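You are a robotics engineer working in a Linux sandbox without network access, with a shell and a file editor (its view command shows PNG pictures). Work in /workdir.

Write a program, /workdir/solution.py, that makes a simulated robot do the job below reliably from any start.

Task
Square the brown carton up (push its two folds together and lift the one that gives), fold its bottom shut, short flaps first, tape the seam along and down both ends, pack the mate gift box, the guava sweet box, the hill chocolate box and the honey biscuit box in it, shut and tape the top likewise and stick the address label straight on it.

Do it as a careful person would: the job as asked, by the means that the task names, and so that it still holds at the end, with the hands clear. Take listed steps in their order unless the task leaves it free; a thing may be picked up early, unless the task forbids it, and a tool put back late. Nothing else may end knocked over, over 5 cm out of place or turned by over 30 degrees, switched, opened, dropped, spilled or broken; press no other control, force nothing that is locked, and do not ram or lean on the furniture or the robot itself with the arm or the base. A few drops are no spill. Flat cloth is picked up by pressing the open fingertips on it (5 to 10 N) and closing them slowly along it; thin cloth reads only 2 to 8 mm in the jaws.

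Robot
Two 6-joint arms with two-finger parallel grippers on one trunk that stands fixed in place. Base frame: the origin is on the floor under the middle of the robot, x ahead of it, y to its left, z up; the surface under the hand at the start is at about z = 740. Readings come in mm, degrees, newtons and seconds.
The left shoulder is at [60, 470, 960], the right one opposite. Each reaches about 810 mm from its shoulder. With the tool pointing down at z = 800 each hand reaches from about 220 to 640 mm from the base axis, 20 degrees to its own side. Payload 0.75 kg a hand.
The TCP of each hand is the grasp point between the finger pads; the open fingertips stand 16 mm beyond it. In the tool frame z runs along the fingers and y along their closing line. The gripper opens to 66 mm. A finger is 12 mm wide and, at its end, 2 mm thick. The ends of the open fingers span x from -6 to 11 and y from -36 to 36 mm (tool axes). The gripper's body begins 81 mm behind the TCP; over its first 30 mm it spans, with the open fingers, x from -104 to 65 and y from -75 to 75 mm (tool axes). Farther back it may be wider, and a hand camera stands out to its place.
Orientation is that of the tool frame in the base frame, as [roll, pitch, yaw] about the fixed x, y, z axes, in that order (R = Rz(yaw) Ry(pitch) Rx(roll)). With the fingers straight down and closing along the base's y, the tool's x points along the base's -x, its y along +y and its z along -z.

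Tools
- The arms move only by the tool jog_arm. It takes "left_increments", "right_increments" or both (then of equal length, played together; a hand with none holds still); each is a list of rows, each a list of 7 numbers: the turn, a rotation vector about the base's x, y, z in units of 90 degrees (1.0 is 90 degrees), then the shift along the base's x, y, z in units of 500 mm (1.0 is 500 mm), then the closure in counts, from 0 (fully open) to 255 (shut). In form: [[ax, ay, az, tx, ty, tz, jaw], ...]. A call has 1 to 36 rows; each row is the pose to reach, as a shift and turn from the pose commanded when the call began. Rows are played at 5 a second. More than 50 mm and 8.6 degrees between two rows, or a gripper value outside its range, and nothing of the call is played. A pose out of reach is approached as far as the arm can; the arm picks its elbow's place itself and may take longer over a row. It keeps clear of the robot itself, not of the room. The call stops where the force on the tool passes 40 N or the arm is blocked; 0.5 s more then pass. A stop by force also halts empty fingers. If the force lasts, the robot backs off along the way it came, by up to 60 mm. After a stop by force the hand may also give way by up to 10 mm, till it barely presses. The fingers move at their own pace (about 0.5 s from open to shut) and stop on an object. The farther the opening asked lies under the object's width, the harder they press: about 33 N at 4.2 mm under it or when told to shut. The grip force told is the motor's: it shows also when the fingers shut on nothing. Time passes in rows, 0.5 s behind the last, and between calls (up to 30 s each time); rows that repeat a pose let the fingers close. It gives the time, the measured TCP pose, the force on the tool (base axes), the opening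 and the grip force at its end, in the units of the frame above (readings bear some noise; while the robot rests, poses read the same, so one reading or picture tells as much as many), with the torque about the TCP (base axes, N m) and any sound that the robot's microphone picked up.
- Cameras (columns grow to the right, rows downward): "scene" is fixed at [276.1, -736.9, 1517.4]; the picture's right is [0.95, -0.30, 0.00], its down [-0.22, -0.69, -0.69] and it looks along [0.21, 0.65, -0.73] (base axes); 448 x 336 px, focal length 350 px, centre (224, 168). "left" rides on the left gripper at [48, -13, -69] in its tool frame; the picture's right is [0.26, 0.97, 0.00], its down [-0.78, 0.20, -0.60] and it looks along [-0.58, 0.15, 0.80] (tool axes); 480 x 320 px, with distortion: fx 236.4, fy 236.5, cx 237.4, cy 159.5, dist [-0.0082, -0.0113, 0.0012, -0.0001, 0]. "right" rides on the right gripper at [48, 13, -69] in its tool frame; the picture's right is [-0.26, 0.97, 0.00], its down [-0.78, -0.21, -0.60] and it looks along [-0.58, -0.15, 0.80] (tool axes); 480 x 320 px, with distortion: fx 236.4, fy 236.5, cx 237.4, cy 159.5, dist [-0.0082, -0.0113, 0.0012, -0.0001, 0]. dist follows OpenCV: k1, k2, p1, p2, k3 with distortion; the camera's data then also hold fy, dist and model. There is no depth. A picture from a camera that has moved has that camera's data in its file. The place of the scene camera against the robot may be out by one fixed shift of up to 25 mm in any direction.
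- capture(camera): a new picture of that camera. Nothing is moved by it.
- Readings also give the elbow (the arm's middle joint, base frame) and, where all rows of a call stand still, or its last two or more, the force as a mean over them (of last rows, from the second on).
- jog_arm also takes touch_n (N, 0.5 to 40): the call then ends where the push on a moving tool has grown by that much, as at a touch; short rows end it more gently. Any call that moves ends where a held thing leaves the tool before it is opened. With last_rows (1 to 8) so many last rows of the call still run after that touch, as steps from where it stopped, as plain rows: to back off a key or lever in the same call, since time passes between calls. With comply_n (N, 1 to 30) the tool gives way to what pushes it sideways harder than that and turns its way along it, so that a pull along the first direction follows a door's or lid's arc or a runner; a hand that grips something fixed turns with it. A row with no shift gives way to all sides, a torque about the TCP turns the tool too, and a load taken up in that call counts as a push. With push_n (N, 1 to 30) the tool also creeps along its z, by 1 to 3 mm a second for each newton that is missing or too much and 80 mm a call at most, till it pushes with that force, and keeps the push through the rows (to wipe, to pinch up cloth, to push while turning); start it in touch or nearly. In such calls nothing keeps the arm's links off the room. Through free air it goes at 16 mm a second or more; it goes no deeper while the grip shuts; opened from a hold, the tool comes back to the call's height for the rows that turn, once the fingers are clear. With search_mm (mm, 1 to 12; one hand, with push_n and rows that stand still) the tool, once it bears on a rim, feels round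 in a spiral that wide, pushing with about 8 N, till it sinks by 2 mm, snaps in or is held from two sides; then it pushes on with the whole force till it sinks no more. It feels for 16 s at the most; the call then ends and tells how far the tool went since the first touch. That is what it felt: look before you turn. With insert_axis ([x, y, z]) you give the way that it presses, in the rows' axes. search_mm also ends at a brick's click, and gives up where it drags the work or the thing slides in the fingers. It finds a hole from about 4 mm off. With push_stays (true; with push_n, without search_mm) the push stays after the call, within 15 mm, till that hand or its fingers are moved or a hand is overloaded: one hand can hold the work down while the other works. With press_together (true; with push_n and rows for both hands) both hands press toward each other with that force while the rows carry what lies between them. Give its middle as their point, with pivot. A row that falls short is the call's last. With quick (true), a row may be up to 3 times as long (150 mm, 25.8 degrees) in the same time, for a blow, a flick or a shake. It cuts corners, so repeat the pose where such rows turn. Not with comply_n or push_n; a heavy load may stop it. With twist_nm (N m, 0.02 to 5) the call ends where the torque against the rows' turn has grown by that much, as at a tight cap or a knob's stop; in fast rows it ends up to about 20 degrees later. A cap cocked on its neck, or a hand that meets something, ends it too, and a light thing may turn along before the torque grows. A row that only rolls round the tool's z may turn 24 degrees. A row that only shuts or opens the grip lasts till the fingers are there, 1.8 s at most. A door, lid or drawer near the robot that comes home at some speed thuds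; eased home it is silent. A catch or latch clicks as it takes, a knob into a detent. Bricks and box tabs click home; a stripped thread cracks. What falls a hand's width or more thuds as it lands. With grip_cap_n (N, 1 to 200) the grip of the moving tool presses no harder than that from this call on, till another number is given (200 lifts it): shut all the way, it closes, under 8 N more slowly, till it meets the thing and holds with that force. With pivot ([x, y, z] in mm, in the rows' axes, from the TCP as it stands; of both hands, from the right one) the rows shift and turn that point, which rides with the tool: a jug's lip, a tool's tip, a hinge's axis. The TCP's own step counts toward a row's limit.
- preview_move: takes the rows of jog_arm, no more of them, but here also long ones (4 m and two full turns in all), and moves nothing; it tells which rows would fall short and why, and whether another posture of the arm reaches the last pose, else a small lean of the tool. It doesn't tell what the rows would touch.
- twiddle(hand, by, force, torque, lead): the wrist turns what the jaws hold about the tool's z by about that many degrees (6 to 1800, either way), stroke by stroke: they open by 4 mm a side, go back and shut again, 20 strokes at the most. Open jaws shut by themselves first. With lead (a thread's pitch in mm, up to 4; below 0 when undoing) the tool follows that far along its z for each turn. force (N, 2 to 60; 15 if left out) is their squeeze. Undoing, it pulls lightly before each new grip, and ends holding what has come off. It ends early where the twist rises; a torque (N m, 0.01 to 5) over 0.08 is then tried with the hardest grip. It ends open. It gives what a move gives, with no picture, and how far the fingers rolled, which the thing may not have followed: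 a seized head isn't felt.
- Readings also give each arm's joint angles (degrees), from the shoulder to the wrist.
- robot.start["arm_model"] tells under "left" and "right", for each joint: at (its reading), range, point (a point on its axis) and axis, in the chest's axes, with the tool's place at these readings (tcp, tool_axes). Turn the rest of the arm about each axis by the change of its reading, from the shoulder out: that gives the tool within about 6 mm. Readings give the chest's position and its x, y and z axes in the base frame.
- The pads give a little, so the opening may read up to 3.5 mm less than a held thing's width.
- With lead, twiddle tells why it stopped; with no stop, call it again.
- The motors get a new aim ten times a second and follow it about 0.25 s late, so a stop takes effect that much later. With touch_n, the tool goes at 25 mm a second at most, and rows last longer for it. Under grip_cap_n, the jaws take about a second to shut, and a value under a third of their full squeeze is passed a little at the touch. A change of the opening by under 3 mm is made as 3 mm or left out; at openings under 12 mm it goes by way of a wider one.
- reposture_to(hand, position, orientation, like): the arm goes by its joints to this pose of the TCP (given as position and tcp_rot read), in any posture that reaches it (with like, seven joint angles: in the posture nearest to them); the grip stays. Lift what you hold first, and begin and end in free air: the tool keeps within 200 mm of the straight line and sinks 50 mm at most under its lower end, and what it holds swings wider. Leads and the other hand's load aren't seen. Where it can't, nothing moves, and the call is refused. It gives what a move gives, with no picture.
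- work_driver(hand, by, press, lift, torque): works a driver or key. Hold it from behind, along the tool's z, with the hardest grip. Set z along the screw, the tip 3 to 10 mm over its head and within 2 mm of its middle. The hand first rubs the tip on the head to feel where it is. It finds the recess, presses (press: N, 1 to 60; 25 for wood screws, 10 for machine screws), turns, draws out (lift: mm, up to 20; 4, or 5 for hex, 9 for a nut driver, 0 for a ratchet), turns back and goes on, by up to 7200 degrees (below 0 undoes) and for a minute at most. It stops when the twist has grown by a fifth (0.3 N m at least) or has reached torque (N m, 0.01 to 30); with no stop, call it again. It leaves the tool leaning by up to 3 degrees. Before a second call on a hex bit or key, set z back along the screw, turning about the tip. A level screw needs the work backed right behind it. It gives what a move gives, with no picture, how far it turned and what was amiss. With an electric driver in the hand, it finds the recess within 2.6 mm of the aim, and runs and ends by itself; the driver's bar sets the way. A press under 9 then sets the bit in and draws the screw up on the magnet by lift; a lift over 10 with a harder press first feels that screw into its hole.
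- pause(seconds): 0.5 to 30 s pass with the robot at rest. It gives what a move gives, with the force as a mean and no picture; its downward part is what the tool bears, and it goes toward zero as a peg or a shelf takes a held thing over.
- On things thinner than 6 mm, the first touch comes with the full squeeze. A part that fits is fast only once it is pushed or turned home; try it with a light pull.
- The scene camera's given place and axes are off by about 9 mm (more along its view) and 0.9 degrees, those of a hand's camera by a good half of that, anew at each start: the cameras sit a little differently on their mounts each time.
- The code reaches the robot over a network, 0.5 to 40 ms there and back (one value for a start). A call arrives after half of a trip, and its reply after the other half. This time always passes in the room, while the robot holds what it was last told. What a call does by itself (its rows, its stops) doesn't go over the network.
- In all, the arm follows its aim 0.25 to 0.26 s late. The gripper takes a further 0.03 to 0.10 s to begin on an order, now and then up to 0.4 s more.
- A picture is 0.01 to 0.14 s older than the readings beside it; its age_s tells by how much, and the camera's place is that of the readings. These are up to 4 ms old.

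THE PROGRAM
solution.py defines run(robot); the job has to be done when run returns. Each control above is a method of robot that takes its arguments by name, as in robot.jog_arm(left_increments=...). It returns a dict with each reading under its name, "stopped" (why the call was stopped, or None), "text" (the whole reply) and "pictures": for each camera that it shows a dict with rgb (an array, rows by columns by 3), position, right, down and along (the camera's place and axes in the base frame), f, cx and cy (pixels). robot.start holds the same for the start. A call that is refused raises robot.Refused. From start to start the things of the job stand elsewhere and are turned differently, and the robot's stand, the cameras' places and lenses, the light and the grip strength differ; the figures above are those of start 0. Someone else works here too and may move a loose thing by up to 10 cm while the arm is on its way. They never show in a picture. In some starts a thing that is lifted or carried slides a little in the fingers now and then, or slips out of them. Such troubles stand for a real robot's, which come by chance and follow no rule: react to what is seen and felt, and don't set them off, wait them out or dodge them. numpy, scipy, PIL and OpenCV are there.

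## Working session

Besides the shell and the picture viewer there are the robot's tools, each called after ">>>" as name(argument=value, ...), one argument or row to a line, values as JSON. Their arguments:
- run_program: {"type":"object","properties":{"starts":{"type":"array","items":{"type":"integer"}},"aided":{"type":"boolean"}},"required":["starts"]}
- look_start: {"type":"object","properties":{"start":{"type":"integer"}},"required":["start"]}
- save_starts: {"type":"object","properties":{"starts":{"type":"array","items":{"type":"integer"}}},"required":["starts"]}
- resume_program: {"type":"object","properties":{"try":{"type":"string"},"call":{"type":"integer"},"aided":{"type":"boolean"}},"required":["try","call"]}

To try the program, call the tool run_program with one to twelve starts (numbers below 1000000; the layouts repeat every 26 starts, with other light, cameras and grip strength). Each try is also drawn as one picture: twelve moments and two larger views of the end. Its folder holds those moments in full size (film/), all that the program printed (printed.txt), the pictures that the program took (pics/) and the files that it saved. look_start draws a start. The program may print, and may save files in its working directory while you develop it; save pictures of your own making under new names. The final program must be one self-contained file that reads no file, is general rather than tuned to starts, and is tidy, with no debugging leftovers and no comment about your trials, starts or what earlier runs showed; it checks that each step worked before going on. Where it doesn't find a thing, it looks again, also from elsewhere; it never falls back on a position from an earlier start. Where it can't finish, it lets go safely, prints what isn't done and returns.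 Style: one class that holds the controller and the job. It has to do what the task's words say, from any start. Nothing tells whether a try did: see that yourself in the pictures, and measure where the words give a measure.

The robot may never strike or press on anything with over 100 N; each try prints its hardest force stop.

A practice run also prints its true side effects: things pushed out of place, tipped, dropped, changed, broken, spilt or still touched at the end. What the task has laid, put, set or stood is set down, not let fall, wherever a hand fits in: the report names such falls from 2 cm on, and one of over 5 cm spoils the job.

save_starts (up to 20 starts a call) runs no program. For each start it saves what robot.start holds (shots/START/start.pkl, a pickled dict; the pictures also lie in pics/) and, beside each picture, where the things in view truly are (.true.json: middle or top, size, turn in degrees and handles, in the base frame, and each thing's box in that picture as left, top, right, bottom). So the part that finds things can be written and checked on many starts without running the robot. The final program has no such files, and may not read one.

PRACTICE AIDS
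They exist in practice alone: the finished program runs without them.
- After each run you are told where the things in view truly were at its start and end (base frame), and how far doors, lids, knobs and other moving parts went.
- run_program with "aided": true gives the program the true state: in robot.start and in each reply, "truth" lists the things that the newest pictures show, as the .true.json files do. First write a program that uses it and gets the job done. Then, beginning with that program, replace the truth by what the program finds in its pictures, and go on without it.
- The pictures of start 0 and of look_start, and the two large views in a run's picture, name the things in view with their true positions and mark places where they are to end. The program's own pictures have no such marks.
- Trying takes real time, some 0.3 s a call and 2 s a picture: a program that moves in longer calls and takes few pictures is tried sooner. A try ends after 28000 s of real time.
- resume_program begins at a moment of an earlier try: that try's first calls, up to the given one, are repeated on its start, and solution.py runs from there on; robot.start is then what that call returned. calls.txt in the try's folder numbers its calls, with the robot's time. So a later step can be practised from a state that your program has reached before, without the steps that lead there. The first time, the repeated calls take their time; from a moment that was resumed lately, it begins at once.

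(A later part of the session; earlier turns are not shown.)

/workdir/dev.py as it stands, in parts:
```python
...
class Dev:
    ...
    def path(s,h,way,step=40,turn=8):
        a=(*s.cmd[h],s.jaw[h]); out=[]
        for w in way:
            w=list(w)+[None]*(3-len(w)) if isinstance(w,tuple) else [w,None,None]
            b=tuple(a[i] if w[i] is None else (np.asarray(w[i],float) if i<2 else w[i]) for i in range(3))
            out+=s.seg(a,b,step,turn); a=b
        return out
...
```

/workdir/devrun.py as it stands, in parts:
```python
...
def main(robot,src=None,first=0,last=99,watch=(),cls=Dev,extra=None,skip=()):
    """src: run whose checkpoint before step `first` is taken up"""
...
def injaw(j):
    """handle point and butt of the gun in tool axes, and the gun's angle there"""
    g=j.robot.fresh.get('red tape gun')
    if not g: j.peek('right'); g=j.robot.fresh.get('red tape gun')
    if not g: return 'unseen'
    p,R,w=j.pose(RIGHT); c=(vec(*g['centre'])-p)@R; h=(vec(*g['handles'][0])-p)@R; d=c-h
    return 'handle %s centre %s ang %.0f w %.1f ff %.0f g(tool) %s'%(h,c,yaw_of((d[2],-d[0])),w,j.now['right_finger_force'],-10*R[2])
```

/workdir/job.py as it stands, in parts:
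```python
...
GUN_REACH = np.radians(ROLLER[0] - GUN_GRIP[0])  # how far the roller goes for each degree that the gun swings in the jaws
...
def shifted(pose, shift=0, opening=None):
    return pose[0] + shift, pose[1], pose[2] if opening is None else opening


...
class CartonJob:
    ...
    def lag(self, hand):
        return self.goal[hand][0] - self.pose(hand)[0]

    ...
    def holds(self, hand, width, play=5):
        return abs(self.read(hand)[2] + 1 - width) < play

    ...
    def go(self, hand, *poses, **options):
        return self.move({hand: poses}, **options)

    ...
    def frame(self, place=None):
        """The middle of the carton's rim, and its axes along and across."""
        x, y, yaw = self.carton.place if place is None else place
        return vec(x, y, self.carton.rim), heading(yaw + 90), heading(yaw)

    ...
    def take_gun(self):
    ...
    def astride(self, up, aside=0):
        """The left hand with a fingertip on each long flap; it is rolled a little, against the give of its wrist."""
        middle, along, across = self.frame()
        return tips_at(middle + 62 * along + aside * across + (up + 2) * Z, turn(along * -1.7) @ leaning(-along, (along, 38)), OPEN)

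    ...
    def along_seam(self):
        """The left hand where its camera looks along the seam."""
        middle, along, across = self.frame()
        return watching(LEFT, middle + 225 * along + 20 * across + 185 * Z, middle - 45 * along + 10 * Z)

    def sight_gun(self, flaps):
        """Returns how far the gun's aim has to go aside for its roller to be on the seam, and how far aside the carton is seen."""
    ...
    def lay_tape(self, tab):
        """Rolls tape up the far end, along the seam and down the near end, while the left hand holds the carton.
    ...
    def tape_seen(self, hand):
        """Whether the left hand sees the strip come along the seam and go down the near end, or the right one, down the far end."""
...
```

```bash
cd /workdir; cp job_132.py solution.py; cat var1.py | head -200; cat src/g_tape.py
```

```text
import sys,os; sys.path.insert(0,"/workdir")
def run(robot):
    s=int(os.getcwd().split('start')[-1].split('_')[0].split('-')[0].split('.')[0])
    for V in range(12):
        d='/workdir/exp/a_v%d_start%d'%(V,s)
        try: os.mkdir(d); break
        except FileExistsError: pass
    os.chdir(d)
    import devrun
    from devrun import Dev,main,log,np,RIGHT,LEFT,shifted,GUN_REACH
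    class T(Dev):
        V=0
        def roll(self,*a,**k):
            r=super().roll(*a,**k); log('      H',a,repr(r[-90:])); return r
        def roll_on_top(self,aim):
            V=self.V; log('VARIANT',V)
            along=self.frame()[1]
            top=30 if V in(1,3) else 21
            on_top=(-42,3,62) if V in(2,3) else (-62,3,66)
            back=-66 if V in(2,3) else -84
            way=[(aim, 0, 100, 8), (aim - 8, 12, 98, 6), (aim - 8, top, 96, 4), (aim - 8, 8+(top-21)/2, 90), (-82, 5, 79), (-62,3,66)]
            if V in(2,3): way.append(on_top)
            if V==4: way=[(aim,0,100,8),(aim-14,12,98,5),(aim-20,28,94,2),(aim-16,16,86),(-90,6,76),(-62,3,66)]
            if V==0:
                for p in way: self.roll(p,step=8)
            else:
                self.roll(*way[:4],step=8); self.roll(*way[4:],step=8)
            for up in 16, 26, 36:
                if self.lag(RIGHT) @ along > 14:
                    self.roll((on_top[0]-12, up, 68), (on_top[0], up, 66), on_top, step=8)
            self.go(LEFT, self.astride(15), shifted(self.astride(35), 45 * along), self.along_seam(), step=45, swing=8.4, hold=1)
            for _ in range(3):
                swing = np.clip(self.gun_swing + self.sight_gun((90, 90, 90, 90))[0] / GUN_REACH, -10, 10)
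                if abs(swing - self.gun_swing) < 2 and self.holds(RIGHT, 23, 2.2):
                    self.gun_swing = swing
                    break
                self.roll((back, 35, on_top[2]), step=8)
                self.gun_swing = swing
                self.roll((back, 35, on_top[2]), (back, 35, on_top[2]), (back+4, 3, on_top[2]), step=8)
    T.V=V
    def extra(j):
        j.gun_home=None; j.take_gun(); r=j.lay_tape(60); s=j.tape_seen(LEFT); devrun.say('RESULT',V,r,s,j.heard.count('snap'))
    main(robot,last=5,cls=T,extra=extra)

    # Taping

    def on_handle(self, place, up, opening):
        """The right hand on the handle of the gun that lies at a place, as it holds it to tape."""
        return on_gun(HANDLE, *place) + up * Z, turn(Z * place[2]) @ turn(Y * -36) @ turn(X * 180), opening

    def on_butt(self, place, end, up, opening, ahead=0, lean=0):
        """The right hand from above on the end of the handle, with its camera toward the gun's nose or (-1) away."""
        way = heading(place[2])
        return on_gun(BUTT, *place) + up * Z + ahead * way, leaning(end * way, (-way, lean)), opening

    def rolling(self, distance, up, tilt, aside=0):
        """The right hand with the gun's roller at a place by the seam, and its handle raised by `tilt`."""
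        middle, along, across = self.frame()
        frame = np.column_stack([-along * cos(tilt) - Z * sin(tilt), Z * cos(tilt) - along * sin(tilt), -across])
        roller = middle + distance * along + (aside + self.gun_aside) * across + (up + 2) * Z
        return roller + frame @ (GUN_GRIP - ROLLER), frame @ turn(Y * self.gun_swing) @ GUN_SAG, 0

    def gun_margin(self, place):
        """Above zero if the hand can take the gun at a place as it must, and its wrist stays bent the usual way."""
        poses = [self.on_handle(place, up, 56) for up in (0, 42, 95, 170)]
        q = np.array([inverse(RIGHT, p) for p in poses])
        return min(10 * place[3] - 1, q[:, 3].min(), q[:, 4].min() - 8, 152 - q[:, 5].max(), min(leeway(RIGHT, p) for p in poses) - 8,
                   clearance(hull(56) @ poses[0][1].T + poses[0][0], self.blocks('table', 'gun')) / 2)

    def gun_spot(self):
        """The place nearest to the gun's own where the hand takes it well."""
        changes = sorted(itertools.product(range(-40, 101, 10), range(-60, 61, 10), range(-30, 61, 5)), key=lambda c: norm(vec(*c) * (1, 1, 2)))
        spots = (vec(*(self.gun_home[:3] + change), 1) for change in changes)
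        return next((spot for spot in spots if self.gun_margin(spot) > 5), self.gun_home)

    def tip_gun(self, views):
        """If the gun is seen to stand on its roll, handle down or up, tips it onto its side; returns whether it did.

        Where the hand has no room for that, it first slides the gun into the open. By choice the hub is left up."""
        def way(side, goal, end, lean):
            rolled = [tips_at(point + ((up - 18) * cos(angle) + 32 * sin(angle)) * Z,
                              turn(nose * side * angle) @ leaning(end * nose, (-nose, lean)), 0)
                      for point, angle in ((foot, 0), (goal, 0), (goal, 20), (goal, 40), (goal, 60))]
            return [backed(rolled[0], 70, OPEN), backed(rolled[0], 0, OPEN), *rolled, backed(rolled[-1], 0, OPEN), backed(rolled[-1], 70, OPEN)]

        def room(poses):
            return min(leeway_along(RIGHT, poses), *(inverse(RIGHT, p)[4] - 15 for p in poses),
                       *(clearance(self.body(RIGHT, p), self.blocks('gun')) for p in poses))

        handle, score, up = max(((*self.scan(views, 'red', up, (length, 30), range(0, 180, 6), self.tabletop & (self.cells[..., 1] < 0)), up)
                                 for up, length in ((42, 110), (175, 80))), key=lambda found: found[1])
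        foot = vec(*handle[:2], TABLE)
        in_line = (np.abs((self.cells - foot) @ turn(Z * handle[2])) < (180, 55, 1)).all(2)
        rolls = (self.floor_map(views, colour, 70).clip(0) * self.tabletop * in_line for colour in ('orange', 'card'))
        roll = next((roll for roll in rolls if roll.sum() * CELL ** 2 > 400), None)  # in the shade tape looks like card
        if score < .6 or roll is None:
            return False
        nose = unit(np.tensordot(roll, self.cells - foot, 2))
        for side, goal in itertools.product((1, -1), np.linspace(foot, vec(*GUN_SPOT, TABLE) - 90 * nose, 3)):
            poses = max((way(side, goal, end, lean) for end in (1, -1) for lean in (0, 20, 35, -8)), key=room)
            if room(poses) > 0:
                break
        else:
            return False
        self.travel({RIGHT: poses[:1]})
        for pose in poses[1:]:
            self.go(RIGHT, pose, step=15, hold=2)
        self.gun = vec(*(goal + 80 * nose)[:2], 0, 0)
        return True

    def see_gun(self, closely):
        """Finds the gun; returns whether it lies as it was thought to."""
        def seek(views):
            return self.seek_gun(views, self.cells[..., 1] < 0) or len(views) > 2 and self.tip_gun(views)

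        before = self.gun
        if closely:
            self.repose(RIGHT, self.on_handle(before, 140, OPEN), False)
        if not (closely and self.seek_gun([self.look(RIGHT)], np.linalg.norm(self.cells[..., :2] - before[:2], axis=2) < 240)):
            self.search(RIGHT, 'tape gun', seek, before)
        return norm(self.gun[:2] - before[:2]) < 25 and abs(wrap(self.gun[2] - before[2])) < 12 and self.gun[3] == before[3] != 0

    def move_gun(self, spot):
        """Slides the gun to a spot; from afar, or from its wrong side, it is lifted till it hangs and laid down there.

        One that only a leaning hand reaches is just drawn nearer."""
        def reach(place, up, ahead=0, lean=0):
            return min(3, max(leeway(RIGHT, self.on_butt(place, end, up, 0, ahead, lean)) for end in (1, -1)))

        def way(end):
            if not hang:
                return [self.on_butt(place + wrap(spot - place) * k, end, 3, 0, 0, lean) for k in np.linspace(0, 1, 6)]
            laying = (290, 150, 0), (275, 150, 35), (238, 150, 35), (195, 30, 35), (168, 0, 30), (80, 0, 12), (5, 0, 0)
            return [self.on_butt(place, end, 290, 0)] + [self.on_butt(spot, end * place[3], up, 0, *rest) for up, *rest in laying]

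        def room(end):
            poses = [self.on_butt(place, end, 0, OPEN, 0, lean)] + way(end)
            return end + min(leeway_along(RIGHT, poses[:2]), leeway_along(RIGHT, poses[2 if hang else 1:]),
                             *(clearance(self.body(RIGHT, p), self.blocks('table', 'gun')) for p in poses))

        place, hang = self.gun, self.gun[3] < 0 or norm(self.gun[:2] - spot[:2]) > 130
        lean = max((0, 20, -20, 40, -40), key=lambda lean: reach(place, 70, lean=lean))
        if lean or hang and reach(place, 290) < 0:
            hang, spot = False, place + (*(110 * unit(GUN_SPOT - on_gun(BUTT, *place)[:2])), 0, 0)
        elif hang:
            spot = max((spot - (back, 0, 0, 0) for back in range(0, 130, 10)), key=lambda spot: reach(spot, 290, 150))
        for end in sorted((1, -1), key=room, reverse=True):
            self.travel({RIGHT: [self.on_butt(place, end, 70, OPEN, 0, lean)]})
            if not self.go(RIGHT, self.on_butt(place, end, 0, OPEN, 0, lean), step=15):
                break
            self.go(RIGHT, self.on_butt(place, end, 90, OPEN, 0, lean))
        else:
            return
        self.settle([RIGHT], tries=1)
        self.grip([RIGHT], 0, grip_cap_n=14 if hang else 200)
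        poses = way(end)
        if self.holds(RIGHT, 23, 3):
            del self.obstacles['gun']
            self.load[RIGHT] = vec(0, 0, 260) + BOX_POINTS * 90 if hang else np.zeros((1, 3))
            if hang and self.has_gun(self.go(RIGHT, poses.pop(0), step=15, hold=3)):
                self.grip([RIGHT], 0, grip_cap_n=200)
                self.has_gun(self.travel({RIGHT: [poses.pop(0)]}, step=30, swing=8))
            if self.has_gun():
                self.go(RIGHT, *poses, step=10, swing=4, hold=1)
            self.load[RIGHT] = np.zeros((0, 3))
            self.note_gun(spot)
        self.grip([RIGHT], OPEN, grip_cap_n=200)
        self.go(RIGHT, shifted(self.goal[RIGHT], 80 * Z))

    def lift_gun(self):
        """Lifts the gun, at first with a light grip, so that it sags as far as it ever will."""
        def pose(up, opening):
            return self.on_handle(self.gun, up, opening)

        self.go(RIGHT, pose(42, 56))
        self.settle([RIGHT])
        self.go(RIGHT, pose(0, 56), step=15)
        self.settle([RIGHT], tries=1)
        self.grip([RIGHT], 0, grip_cap_n=20)
        lifted = self.holds(RIGHT, 23, 3) and not self.go(RIGHT, *(pose(up, 0) for up in (10, 22, 36, 52, 70, 95, 120, 145, 170)))
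        self.grip([RIGHT], 0, grip_cap_n=200)
        if lifted and self.holds(RIGHT, 23, 3):
            self.load[RIGHT] = (GUN_HULL - GUN_GRIP) @ GUN_SAG
            del self.obstacles['gun']
        elif self.holds(RIGHT, 23, 3):
            self.go(RIGHT, pose(0, 0), pose(0, 56), pose(60, 56), step=15)
        else:
            self.go(RIGHT, shifted(self.goal[RIGHT], 0, 56), pose(170, 56))
        return self.has_gun()

    def take_gun(self):
        for _ in range(12):
            handy = self.gun_margin(self.gun) > 0
            if not self.see_gun(handy):
                continue
            if self.gun_home is None:
                self.gun_home = self.gun
            if not handy:
                self.move_gun(self.gun_spot())
            elif self.lift_gun():
                return
        raise RuntimeError('the tape gun is not to be gripped')

    def has_gun(self, stop=None):
        if stop == 'slip' or not self.holds(RIGHT, 25, 8):
            self.load[RIGHT] = np.zeros((0, 3))
        return len(self.load[RIGHT]) > 0

    def bring_gun(self, pose, left):
        """Carries the gun to pose(), and the left hand to left(); if it has slipped out, it is picked up again.

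        The gun is swung close by the robot, clear of what stands along the far side of the table."""
        close_by = vec(290, -450, 1060), turn(Z * -50) @ turn(Y * 70) @ turn(X * 90) @ GUN_SAG, 0
        for _ in range(4):
            if not self.has_gun():
                self.gun = vec(*(self.pose(RIGHT)[0] + self.pose(RIGHT)[1] @ GUN_SAG.T @ -GUN_GRIP)[:2], 0, 0)
                self.go(RIGHT, shifted(self.goal[RIGHT], 50 * Z, OPEN))
                self.see_carton(self.overview())
                self.take_gun()
            if self.has_gun(self.travel({RIGHT: [close_by, pose()], LEFT: [left()]}, step=36, swing=9)):
                return
        raise RuntimeError('the tape gun keeps slipping out')

    def put_gun(self):
        spot = self.gun_spot()
        for _ in range(3):
            self.bring_gun(lambda: self.on_handle(spot, 130, 0), lambda: self.resting(LEFT))
            if self.has_gun(self.go(RIGHT, self.on_handle(spot, 75, 0))):
                break
        self.go(RIGHT, self.on_handle(spot, 0, 0), step=12, hold=1)
        self.load[RIGHT] = np.zeros((0, 3))
        self.grip([RIGHT], 56)
        self.go(RIGHT, self.on_handle(spot, 110, 56), step=28)
        self.note_gun(spot)
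        if norm((spot - self.gun_home) * (1, 1, 1.6, 0)) > 32:
            self.move_gun(self.gun_home)

    def astride(self, up, aside=0):
        """The left hand with a fingertip on each long flap; it is rolled a little, against the give of its wrist."""
        middle, along, across = self.frame()
        return tips_at(middle + 62 * along + aside * across + (up + 2) * Z, turn(along * -1.7) @ leaning(-along, (along, 38)), OPEN)

    def holds_shut(self, aside):
        """Sets the left hand astride the seam; returns whether it then sees both flaps lie flat under its fingers."""
        self.travel({LEFT: [self.astride(75, aside)]})
        self.go(LEFT, self.astride(40, aside), self.astride(-14, aside), step=15)
        view, (middle, along, across) = self.look(LEFT), self.frame()
        line = vec(*self.tips(LEFT)[:2], middle[2] + 2) - 30 * along + np.linspace(-68 * across, 56 * across, 32)
        shut = np.max([view.masks[colour] for colour in ('card', 'orange', 'red', 'white')], 0)  # also bright or shaded tape
        return self.tips(LEFT)[2] < middle[2] + 20 and sample(shut, self.project(view, line)[None]).mean() > .92

    def beside_seam(self, up):
        """The left hand with both fingertips on the back flap, clear of the tape."""
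        middle, along, across = self.frame()
        return tips_at(middle + 20 * along + 70 * across + (up + 2) * Z, leaning(across, (across, 45)), 56)

    def along_seam(self):
        """The left hand where its camera looks along the seam."""
        middle, along, across = self.frame()
        return watching(LEFT, middle + 225 * along + 20 * across + 185 * Z, middle - 45 * along + 10 * Z)

    def sight_gun(self, flaps):
        """Returns how far the gun's aim has to go aside for its roller to be on the seam, and how far aside the carton is seen."""
        view, c, (position, tool, _) = self.look(LEFT), self.carton, self.pose(RIGHT)
        frame = tool @ GUN_SAG.T @ turn(Y * -self.gun_swing)
        roller = position + frame @ (ROLLER - GUN_GRIP)
        place, _, carton_agrees = self.fit([view], lambda v: [('card', carton_shape(c.rim, *v, 0, *flaps))],
                                           c.place, (12, 12, 4), (20, 12, 6, 4))
        miss, _, gun_agrees = self.fit([view], lambda v: [('orange', tape_shape(roller + frame @ v[:3], frame @ turn(Y * v[3])))],
                                       (0, 0, 0, 0), (6, 6, 20, 3), (28, 16, 8, 4))
        if min(carton_agrees, gun_agrees) < .25:
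            return 0, 0
        middle, _, across = self.frame(place)
        aside = (roller + frame @ miss[:3] - middle) @ across
        c.place[2] = (c.place[2] + place[2]) / 2
        middle, _, across = self.frame()
        return (roller - middle) @ across - aside - self.gun_aside, (place - c.place) @ across

    def roll(self, *way, step=10, **options):
        """Takes the gun through places as `rolling` has them; returns the sounds that it made."""
        before = len(self.heard)
        if self.has_gun():
            self.has_gun(self.go(RIGHT, *(self.rolling(*place) for place in way), step=step, swing=4, **options))
        return self.heard[before:]

    def start_tape(self, low):
        """Presses the roller on the far end till the tape is heard to run off. Returns where it is aimed, or None."""
        self.roll((-166, 20, 82), (-162, -10, 90), step=30)
        sighted = self.gun_aside
        for aim, aside in (-88, 0), (-82, 16), (-82, -16), (-72, 0):
            self.gun_aside = sighted + aside
            self.roll((-157, low, 95), step=30)
            self.roll((aim, low, 100, 10), hold=1)
            if 'rip' in self.roll((aim, low + 27, 100, 10), step=7):
                return aim
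            self.roll((-157, low + 27, 92), step=25)
        self.roll((-160, 0, 88), (-168, 45, 74), step=25)
        return None

    def roll_on_top(self, aim):
        """Rolls over the far edge, higher if it catches there, and sets the roller on the middle of the seam.

        The gun tends to swing in the jaws at the edge, and the seam then holds its roller aside till that is lifted."""
        along, on_top = self.frame()[1], (-62, 3, 66)
        self.roll((aim, 0, 100, 8), (aim - 8, 12, 98, 6), (aim - 8, 21, 96, 4), (aim - 8, 8, 90), (-82, 5, 79), on_top, step=8)
        for up in 16, 26, 36:
            if self.lag(RIGHT) @ along > 14:
                self.roll((-74, up, 68), (-62, up, 66), on_top, step=8)
        self.go(LEFT, self.astride(15), shifted(self.astride(35), 45 * along), self.along_seam(), step=45, swing=8.4, hold=1)
        for _ in range(3):
            swing = np.clip(self.gun_swing + self.sight_gun((90, 90, 90, 90))[0] / GUN_REACH, -10, 10)
            if abs(swing - self.gun_swing) < 2 and self.holds(RIGHT, 23, 2.2):
                self.gun_swing = swing
                break
            self.roll((-84, 35, 66), step=8)
            self.gun_swing = swing
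            self.roll((-84, 35, 66), (-84, 35, 66), (-80, 3, 66), step=8)

    def roll_along(self, slack):
        """Rolls along the seam till the roller drops over the near edge.

        Returns where that was, and how much lower than usual the gun had to be aimed."""
        self.go(LEFT, shifted(self.beside_seam(60), 110 * self.frame()[1]), self.beside_seam(35), step=45, swing=8.4)
        self.go(LEFT, self.beside_seam(-14), step=14)
        self.roll((-30, 1 - slack / 3, 60), (40, -2 - slack * 2 / 3, 52), (90, -5 - slack, 40), (112, -5 - slack, 34), step=14)
        levels = [self.lag(RIGHT)[2]]
        for edge in range(122, 175, 7):
            self.roll((edge, -5 - slack, 32), step=7)
            levels.append(self.lag(RIGHT)[2])
            if levels[-1] > max(levels[0] + 5, 5.5) or levels[-2] > levels[0] + 5:
                break
        return edge, np.clip(-2 - levels[0] - slack, 0, 10)

    def end_tape(self, tab, slack, edge, lower):
        """Rolls down the near end, and raises the handle till the blade cuts. Returns whether it was heard to."""
        low, aim = 26 - tab - lower, 104 - slack
        self.roll((edge, -lower, 26), (edge - 4, 2 - lower, 22), (114, -1 - lower, 22), (aim, -5 - lower, 22), (aim, low, 22), step=7)
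        cut = any('snap' in self.roll((aim, up, tilt - 20), (108, up, tilt - 10), (120, up, tilt - 4), (140, up, tilt), step=7)
                  for tilt, up in ((56, low), (66, low), (66, low + 12), (70, low + 18)))
        self.roll((165, -20, 58), (175, 10, 58), (175, 70, 58), (175, 70, 58, -100), step=25)
        return cut

    def lay_tape(self, tab):
        """Rolls tape up the far end, along the seam and down the near end, while the left hand holds the carton.

        Tape only takes where the roller bears hard on the card, so the roller is aimed well into the carton;
        the joints give, and so do the jaws, the weaker the more. Returns whether one whole strip was laid and cut."""
        self.gun_aside = self.gun_swing = 0
        self.bring_gun(lambda: self.rolling(-168, 45, 74), self.along_seam)
        miss, seen = self.sight_gun(self.carton.flaps)
        self.gun_aside = miss + 7
        if laid := self.holds_shut(5.5 + np.clip(seen / 2, -4, 4)) and (aim := self.start_tape(15 - tab)):
            self.carton.flaps[:] = 90
            self.heard, slack = '', np.clip(.85 * (32 - self.now['right_finger_force']), 0, 10)
            self.roll_on_top(aim)
            ending = self.roll_along(slack)
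            whole = 'snap' not in self.heard
            laid = self.end_tape(tab, slack, *ending) and whole
        self.go(LEFT, shifted(self.goal[LEFT], 65 * Z))
        return laid

    def taped(self, view, start, end):
        """The share of a line that is orange in a view: as red as the card beside it, but less blue."""
        points = np.linspace(start, end, 20) + vec(10, -10, -58, 58)[:, None, None] * self.frame()[2]
        shades = np.log(sample(view.rgb, self.project(view, points)) + 8)
        red, _, blue = (shades[:2] - np.median(np.vstack(shades[2:]), 0)).T
        return ((red > -.3) & (red - blue > .14)).any(1).mean()

    def tape_seen(self, hand):
        """Whether the left hand sees the strip come along the seam and go down the near end, or the right one, down the far end."""
        middle, along, across = self.frame()
        if hand == LEFT:
            poses = [watching(hand, middle + 235 * along + 150 * across + 190 * Z, middle + 50 * along)]
        else:
            poses = [watching(hand, middle - out * along - 190 * across + 130 * Z, middle - 110 * along - 20 * Z, -60)
                     for out in (215, 190, 165)]
        self.travel({hand: [max(poses, key=lambda pose: min(leeway(hand, pose), 5))]})
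        view, c = self.look(hand), self.carton
        place = self.fit([view], lambda v: [('card', carton_shape(c.rim, *v, 0, 90, 90, 90, 90))], c.place, (10, 10, 3), (14, 10, 6, 4))[0]
        middle, along, _ = self.frame(place)
        end = middle - SIDE[hand] * (HALF_LENGTH + 2) * along
        lines = [(end - 12 * Z, end - 34 * Z)]
        if hand == LEFT:  # the seam glares from the far end
            lines.append((middle + 20 * along + 2 * Z, middle + 112 * along + 2 * Z))
        return all(self.taped(view, *line) > .72 for line in lines)

    def tape(self, spot, tab):
        self.gun_home = None
        for _ in range(5):
            self.take_gun()
            taped = self.lay_tape(tab) and self.tape_seen(LEFT)
            try:
                self.put_gun()
            except RuntimeError as trouble:
                if self.has_gun():
                    raise
                print(f'The tape gun is not put back: {trouble}.')
            self.see_carton(self.overview(), self.carton.flaps, (88, 88, 46, 46))
            taped = taped and self.tape_seen(RIGHT)
            self.travel({RIGHT: [self.resting(RIGHT)]})
            if taped:
                return
            self.push_back(spot)
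        raise RuntimeError('the tape does not lie all along the seam')
```

```bash
cd /workdir; cat devrun.py; cat build.sh
```

```text
"""development wrapper: logging, checkpoints, resume"""
import sys,os,time,pickle,glob,traceback,re
sys.path.insert(0,'/workdir')
import numpy as np, cv2
import job
from job import *
np.set_printoptions(precision=1,suppress=True,linewidth=220)
LOG=open('log.txt','w'); REC=open('rec.pkl','wb')
def log(*a): print(*a,file=LOG,flush=True)
def say(*a): print(*a); log(*a)
class Link:
    more=None
    def __init__(s,robot,n=0): s.r=robot; s.start=robot.start; s.Refused=robot.Refused; s.n=n; s.truth={}; s.wall={}; s.fresh={}; s.note(robot.start)
    def note(s,r):
        s.fresh={t['name']:t for t in r.get('truth') or []}; s.truth.update(s.fresh)
    def __getattr__(s,name):
        def call(**kw):
            t=time.time(); r=getattr(s.r,name)(**kw); s.n+=1; s.wall[name]=s.wall.get(name,0)+time.time()-t; s.note(r); return r
        return call
    def brief(s):
        f=s.fresh; out=[]
        for k in ('brown carton','brown carton back wall'):
            if k in f: out.append('%s %s %s %s'%(k[13:] or 'front',f[k]['centre'],f[k].get('yaw',''),f[k].get('tilt','')))
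        out+=['%s %.0f'%(''.join(w[0] for w in n.split()[2:]),t['now']) for n,t in sorted(f.items()) if 'now' in t]
        if s.more: out+=['%s %s %s %s'%(k.split()[0],f[k]['centre'],f[k].get('yaw',''),f[k].get('tilt','')) for k in f if re.search(s.more,k)]
        return ' '.join(out)
def where():
    return '>'.join('%s:%d'%(f.name,f.lineno) for f in traceback.extract_stack() if f.filename.endswith('job.py') and f.name not in('go','move','grip','send','run'))[-60:]
class Dev(CartonJob):
    watch=()
    def send(self,rows,**o):
        r=super().send(rows,**o); w=where()
        extra=[l for l in self.now['text'].split('\n') if not l.startswith(('left_','right_','chest','time_s','left joints','right joints','stops so far','truth'))]
        log('#%d t%.0f %s rows %d'%(self.robot.n,self.now['time_s'],w,max(map(len,rows.values()))),*['| %s tips %s lag %s F %s w %.1f q %s'%(h[0],self.tips(h),self.lag(h),self.force(h),self.read(h)[2],self.joints(h).round().astype(int)) for h in rows],[e[:150] for e in extra] or '')
        if any(re.search(k,w) for k in self.watch): self.peek()
        elif self.robot.fresh and not w.startswith(('survey','make_room')): log('      T',self.robot.brief(),self.gunlog())
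        for h in rows: pickle.dump((h,self.robot.n,self.command[h],self.joints(h),self.now[h+'_force'],self.now[h+'_moment'],r),REC); REC.flush()
        return r
    def peek(self,cam='scene'):
        P=self.robot.capture(camera=cam)['pictures'][cam]; cv2.imwrite('p%03d.png'%self.robot.n,P['rgb'][...,::-1]); log('      P%d'%self.robot.n,self.robot.brief(),self.gunlog())
    def gunlog(self):
        T=self.robot.truth; g=self.robot.fresh.get('red tape gun')
        if not g or not len(self.load[RIGHT]) or self.gun_home is None or self.carton is None: return ''
        F=self.pose(RIGHT)[1]@GUN_SAG.T; o=self.pose(RIGHT)[0]-F@GUN_GRIP; gy=F[:,1]; gc=vec(*g['centre'])
        for _ in range(4): gx=unit(gc-vec(*g['handles'][0])-17*gy); gy=unit(gy-gx*(gx@gy))
        b=heading(self.carton.place[2]+wrap(T['brown carton']['yaw']+90-self.carton.place[2],180)); a=np.cross(Z,b); c=(vec(*T['brown carton']['centre'])+vec(*T['brown carton back wall']['centre']))/2; c[2]=self.carton.rim+2
        B=np.array([a,b,Z]); tilt=lambda x:yaw_of((-x@a,-x[2]))
        return 'roller %s tilt %.0f skew %s read %s %.0f'%(B@(gc+141.5*gx-50.5*gy-c),tilt(gx),57.3*(B@np.cross(gx,gy))[::2],B@(o+F@ROLLER-c),tilt(F[:,0]))
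    def taped(self,view,a,b):
        r=super().taped(view,a,b); log('   taped %.2f'%r,view.n); return r
    def sight_gun(self,f):
        r=super().sight_gun(f); log('   sighted: aim aside %.0f carton aside %.0f swing was %.1f'%(*r,self.gun_swing)); return r
    def roll(self,*a,**k):
        r=super().roll(*a,**k)
        if self.gunwatch or 'red tape gun' not in self.robot.fresh: self.peek('right')
        log('      M %.2f w %.1f ff %.0f'%(vec(*self.now['right_moment'])@self.frame()[2],self.read(RIGHT)[2],self.now['right_finger_force'])); return r
    gunwatch=False
    def view_of(self,hand,shot,joints,pose):
        pickle.dump(dict(hand=hand,shot=shot,joints=joints,pose=pose,truth=self.robot.fresh,fault=self.fault,tint=dict(self.table_tint)),open('v%03d.pkl'%self.robot.n,'wb'))
        v=super().view_of(hand,shot,joints,pose); v.n=self.robot.n; log('#%d look'%v.n,hand,where(),self.robot.brief()); return v
    def fit(self,views,model,guess,*a,**k):
        r=super().fit(views,model,guess,*a,**k); log('   fit',where(),vec(*guess),'->',r[0],'sd',r[1],'agree %.2f'%r[2])
        for v in views:
            if not hasattr(v,'im'): v.im=cv2.resize(np.uint8(v.rgb[...,::-1]),None,fx=1.5,fy=1.5)
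            if len(views)>2 and (len(guess)<7 and k.get('calibrate') or len(guess)==4): continue
            for c,F in model(r[0]): cv2.polylines(v.im,[np.int32(np.clip(q*1.5+.25,-3000,3000)*8) for q in self.project(v,F)],True,(255,255,0) if r[2]>.6 else (255,0,255),1,cv2.LINE_AA,3)
            cv2.imwrite('f%03d.png'%v.n,v.im)
        return r
def startno(): return int(os.getcwd().split('start')[-1])
def main(robot,src=None,first=0,last=99,watch=(),cls=Dev,extra=None,skip=()):
    """src: run whose checkpoint before step `first` is taken up"""
    link=Link(robot); j=cls(link); j.watch=watch
    if src is not None:
        n,state=pickle.load(open(glob.glob('/workdir/runs/%03d_start%d/ck%02d.pkl'%(src,startno(),first))[0],'rb')); j.__dict__.update(state); link.n=n; j.watch=watch
        if len(j.gun)==3: j.gun=np.r_[j.gun,1]; j.obstacles['stand']=block((0,0,0),0,(376,1230,833))
    t0=time.time(); steps=j.plan()
    def check(k):
        pickle.dump((link.n,{a:b for a,b in j.__dict__.items() if a!='robot'}|{'now':{a:b for a,b in j.now.items() if a not in('pictures','truth')}}),open('ck%02d.pkl'%k,'wb'))
    try:
        for k in range(first,min(last+1,len(steps))):
            if k in skip: continue
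            check(k); link.more={1:'box',2:'box',8:'box',12:'address'}.get(k); say('== step %d %s: call %d, sim %.0f, wall %.0f'%(k,steps[k][0],link.n,j.now['time_s'],time.time()-t0)); steps[k][1]()
        check(k+1); say('== end: call %d, sim %.0f, wall %.0f'%(link.n,j.now['time_s'],time.time()-t0),{a:round(b) for a,b in link.wall.items()})
        if extra: extra(j)
    except Exception as e:
        say('FAILED at call',link.n,traceback.format_exc()[-700:]); j.peek()
    return j
def middle(robot,src,step,n,cls=Dev,watch=()):
    """state of checkpoint `step`, but the arms as they are now"""
    link=Link(robot,n); j=cls(link)
    state=pickle.load(open(glob.glob('/workdir/runs/%03d_start%d/ck%02d.pkl'%(src,startno(),step))[0],'rb'))[1]
    j.__dict__.update({k:v for k,v in state.items() if k not in('now','goal','lead','aim','command','drift','owed','unsure','load')}); j.watch=watch
    if len(j.gun)==3: j.gun=np.r_[j.gun,1]; j.obstacles['stand']=block((0,0,0),0,(376,1230,833))
    for h in HANDS: j.take_up(h,j.command[h])
    j.unsure=set(HANDS)
    return j
def guarded(j,f):
    try: f(); say('== done: call',j.robot.n)
    except Exception: say('FAILED at call',j.robot.n,traceback.format_exc()[-700:]); j.peek()
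def injaw(j):
    """handle point and butt of the gun in tool axes, and the gun's angle there"""
    g=j.robot.fresh.get('red tape gun')
    if not g: j.peek('right'); g=j.robot.fresh.get('red tape gun')
    if not g: return 'unseen'
    p,R,w=j.pose(RIGHT); c=(vec(*g['centre'])-p)@R; h=(vec(*g['handles'][0])-p)@R; d=c-h
    return 'handle %s centre %s ang %.0f w %.1f ff %.0f g(tool) %s'%(h,c,yaw_of((d[2],-d[0])),w,j.now['right_finger_force'],-10*R[2])
cd /workdir; cat src/[a-z]_*.py > job.py
```

```bash
cd /workdir; cat > var2.py <<'EOF'
import sys,os; sys.path.insert(0,"/workdir")
def run(robot):
    import devrun
    from devrun import Dev,main,log,np,RIGHT,LEFT,shifted,GUN_REACH
    class T(Dev):
        def roll(self,*a,**k):
            r=super().roll(*a,**k); log('      H',a,repr(r[-90:]),devrun.injaw(self) if 'red tape gun' in self.robot.fresh else ''); return r
        def roll_on_top(self,aim):
            along=self.frame()[1]
            on_top=(-42,3,62); back=-66
            way=[(aim, 0, 100, 8), (aim - 8, 12, 98, 6), (aim - 8, 21, 96, 4), (aim - 8, 30, 95, 3), (aim - 8, 12, 90), (-82, 5, 79), (-62,3,66), on_top]
            for p in way: self.roll(p,step=8)
            for up in 16, 26, 36:
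                if self.lag(RIGHT) @ along > 14:
                    self.roll((on_top[0]-12, up, 68), (on_top[0], up, 66), on_top, step=8)
            self.go(LEFT, self.astride(15), shifted(self.astride(35), 45 * along), self.along_seam(), step=45, swing=8.4, hold=1)
            for _ in range(3):
                swing = np.clip(self.gun_swing + self.sight_gun((90, 90, 90, 90))[0] / GUN_REACH, -10, 10)
                if abs(swing - self.gun_swing) < 2 and self.holds(RIGHT, 23, 2.2):
                    self.gun_swing = swing
                    break
                self.roll((back, 35, on_top[2]), step=8)
                self.gun_swing = swing
                self.roll((back, 35, on_top[2]), (back, 35, on_top[2]), (back+4, 3, on_top[2]), step=8)
    def extra(j):
        j.gun_home=None; j.take_gun(); r=j.lay_tape(60); s=j.tape_seen(LEFT); devrun.say('RESULT',r,s,j.heard.count('snap'))
    main(robot,last=5,cls=T,extra=extra)
EOF
cp var2.py solution.py; python -c "import solution, devrun, job; print('ok')"; cat src/z_tail.py; diff job.py job_132.py && echo same; rm -f log.txt rec.pkl
```

```text
ok

    # The whole job

    def plan(self):
        def shut(side, spot, tab):
            return [(f'fold the short {side} flaps', lambda: self.fold_short_flaps(self.spot_near(spot))),
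                    (f'fold the long {side} flaps', lambda: self.fold_long_flaps(self.spot_near(spot))),
                    (f'tape the {side}', lambda: self.tape(self.spot_near(spot), tab))]

        return [('find the things', self.survey), ('make room', self.make_room), ('square the carton up', self.square_up),
                ('stand it up', self.stand_up), *shut('bottom', BOTTOM_SPOT, 60), ('turn it over', self.turn_over),
                ('pack the boxes', self.pack), *shut('top', TOP_SPOT, 47), ('stick the label on', self.stick_label)]

    def let_go(self):
        """Sets down what the hands hold, and draws them back."""
        if self.gun_home is not None and self.has_gun():
            self.put_gun()
        for hand in HANDS:
            if len(self.load[hand]):
                position, tool, _ = self.pose(hand)
                self.go(hand, shifted(self.goal[hand], (TABLE - (self.load[hand] @ tool.T + position)[:, 2].min()) * Z), step=10, touch_n=12)
        self.grip(HANDS, OPEN)
        self.move({h: [shifted(backed(self.pose(h), 50), 60 * Z, OPEN)] for h in HANDS})

    def run(self):
        plan = self.plan()
        for k, (_, step) in enumerate(plan):
            try:
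                step()
            except (RuntimeError, self.robot.Refused) as trouble:
                print(f'Stopped: {trouble}. Not done: ' + ', '.join(name for name, _ in plan[k:]) + '.')
                with contextlib.suppress(RuntimeError, self.robot.Refused):
                    self.let_go()
                return
        print('The carton is packed, taped and labelled.')


def run(robot):
    CartonJob(robot).run()
same
```

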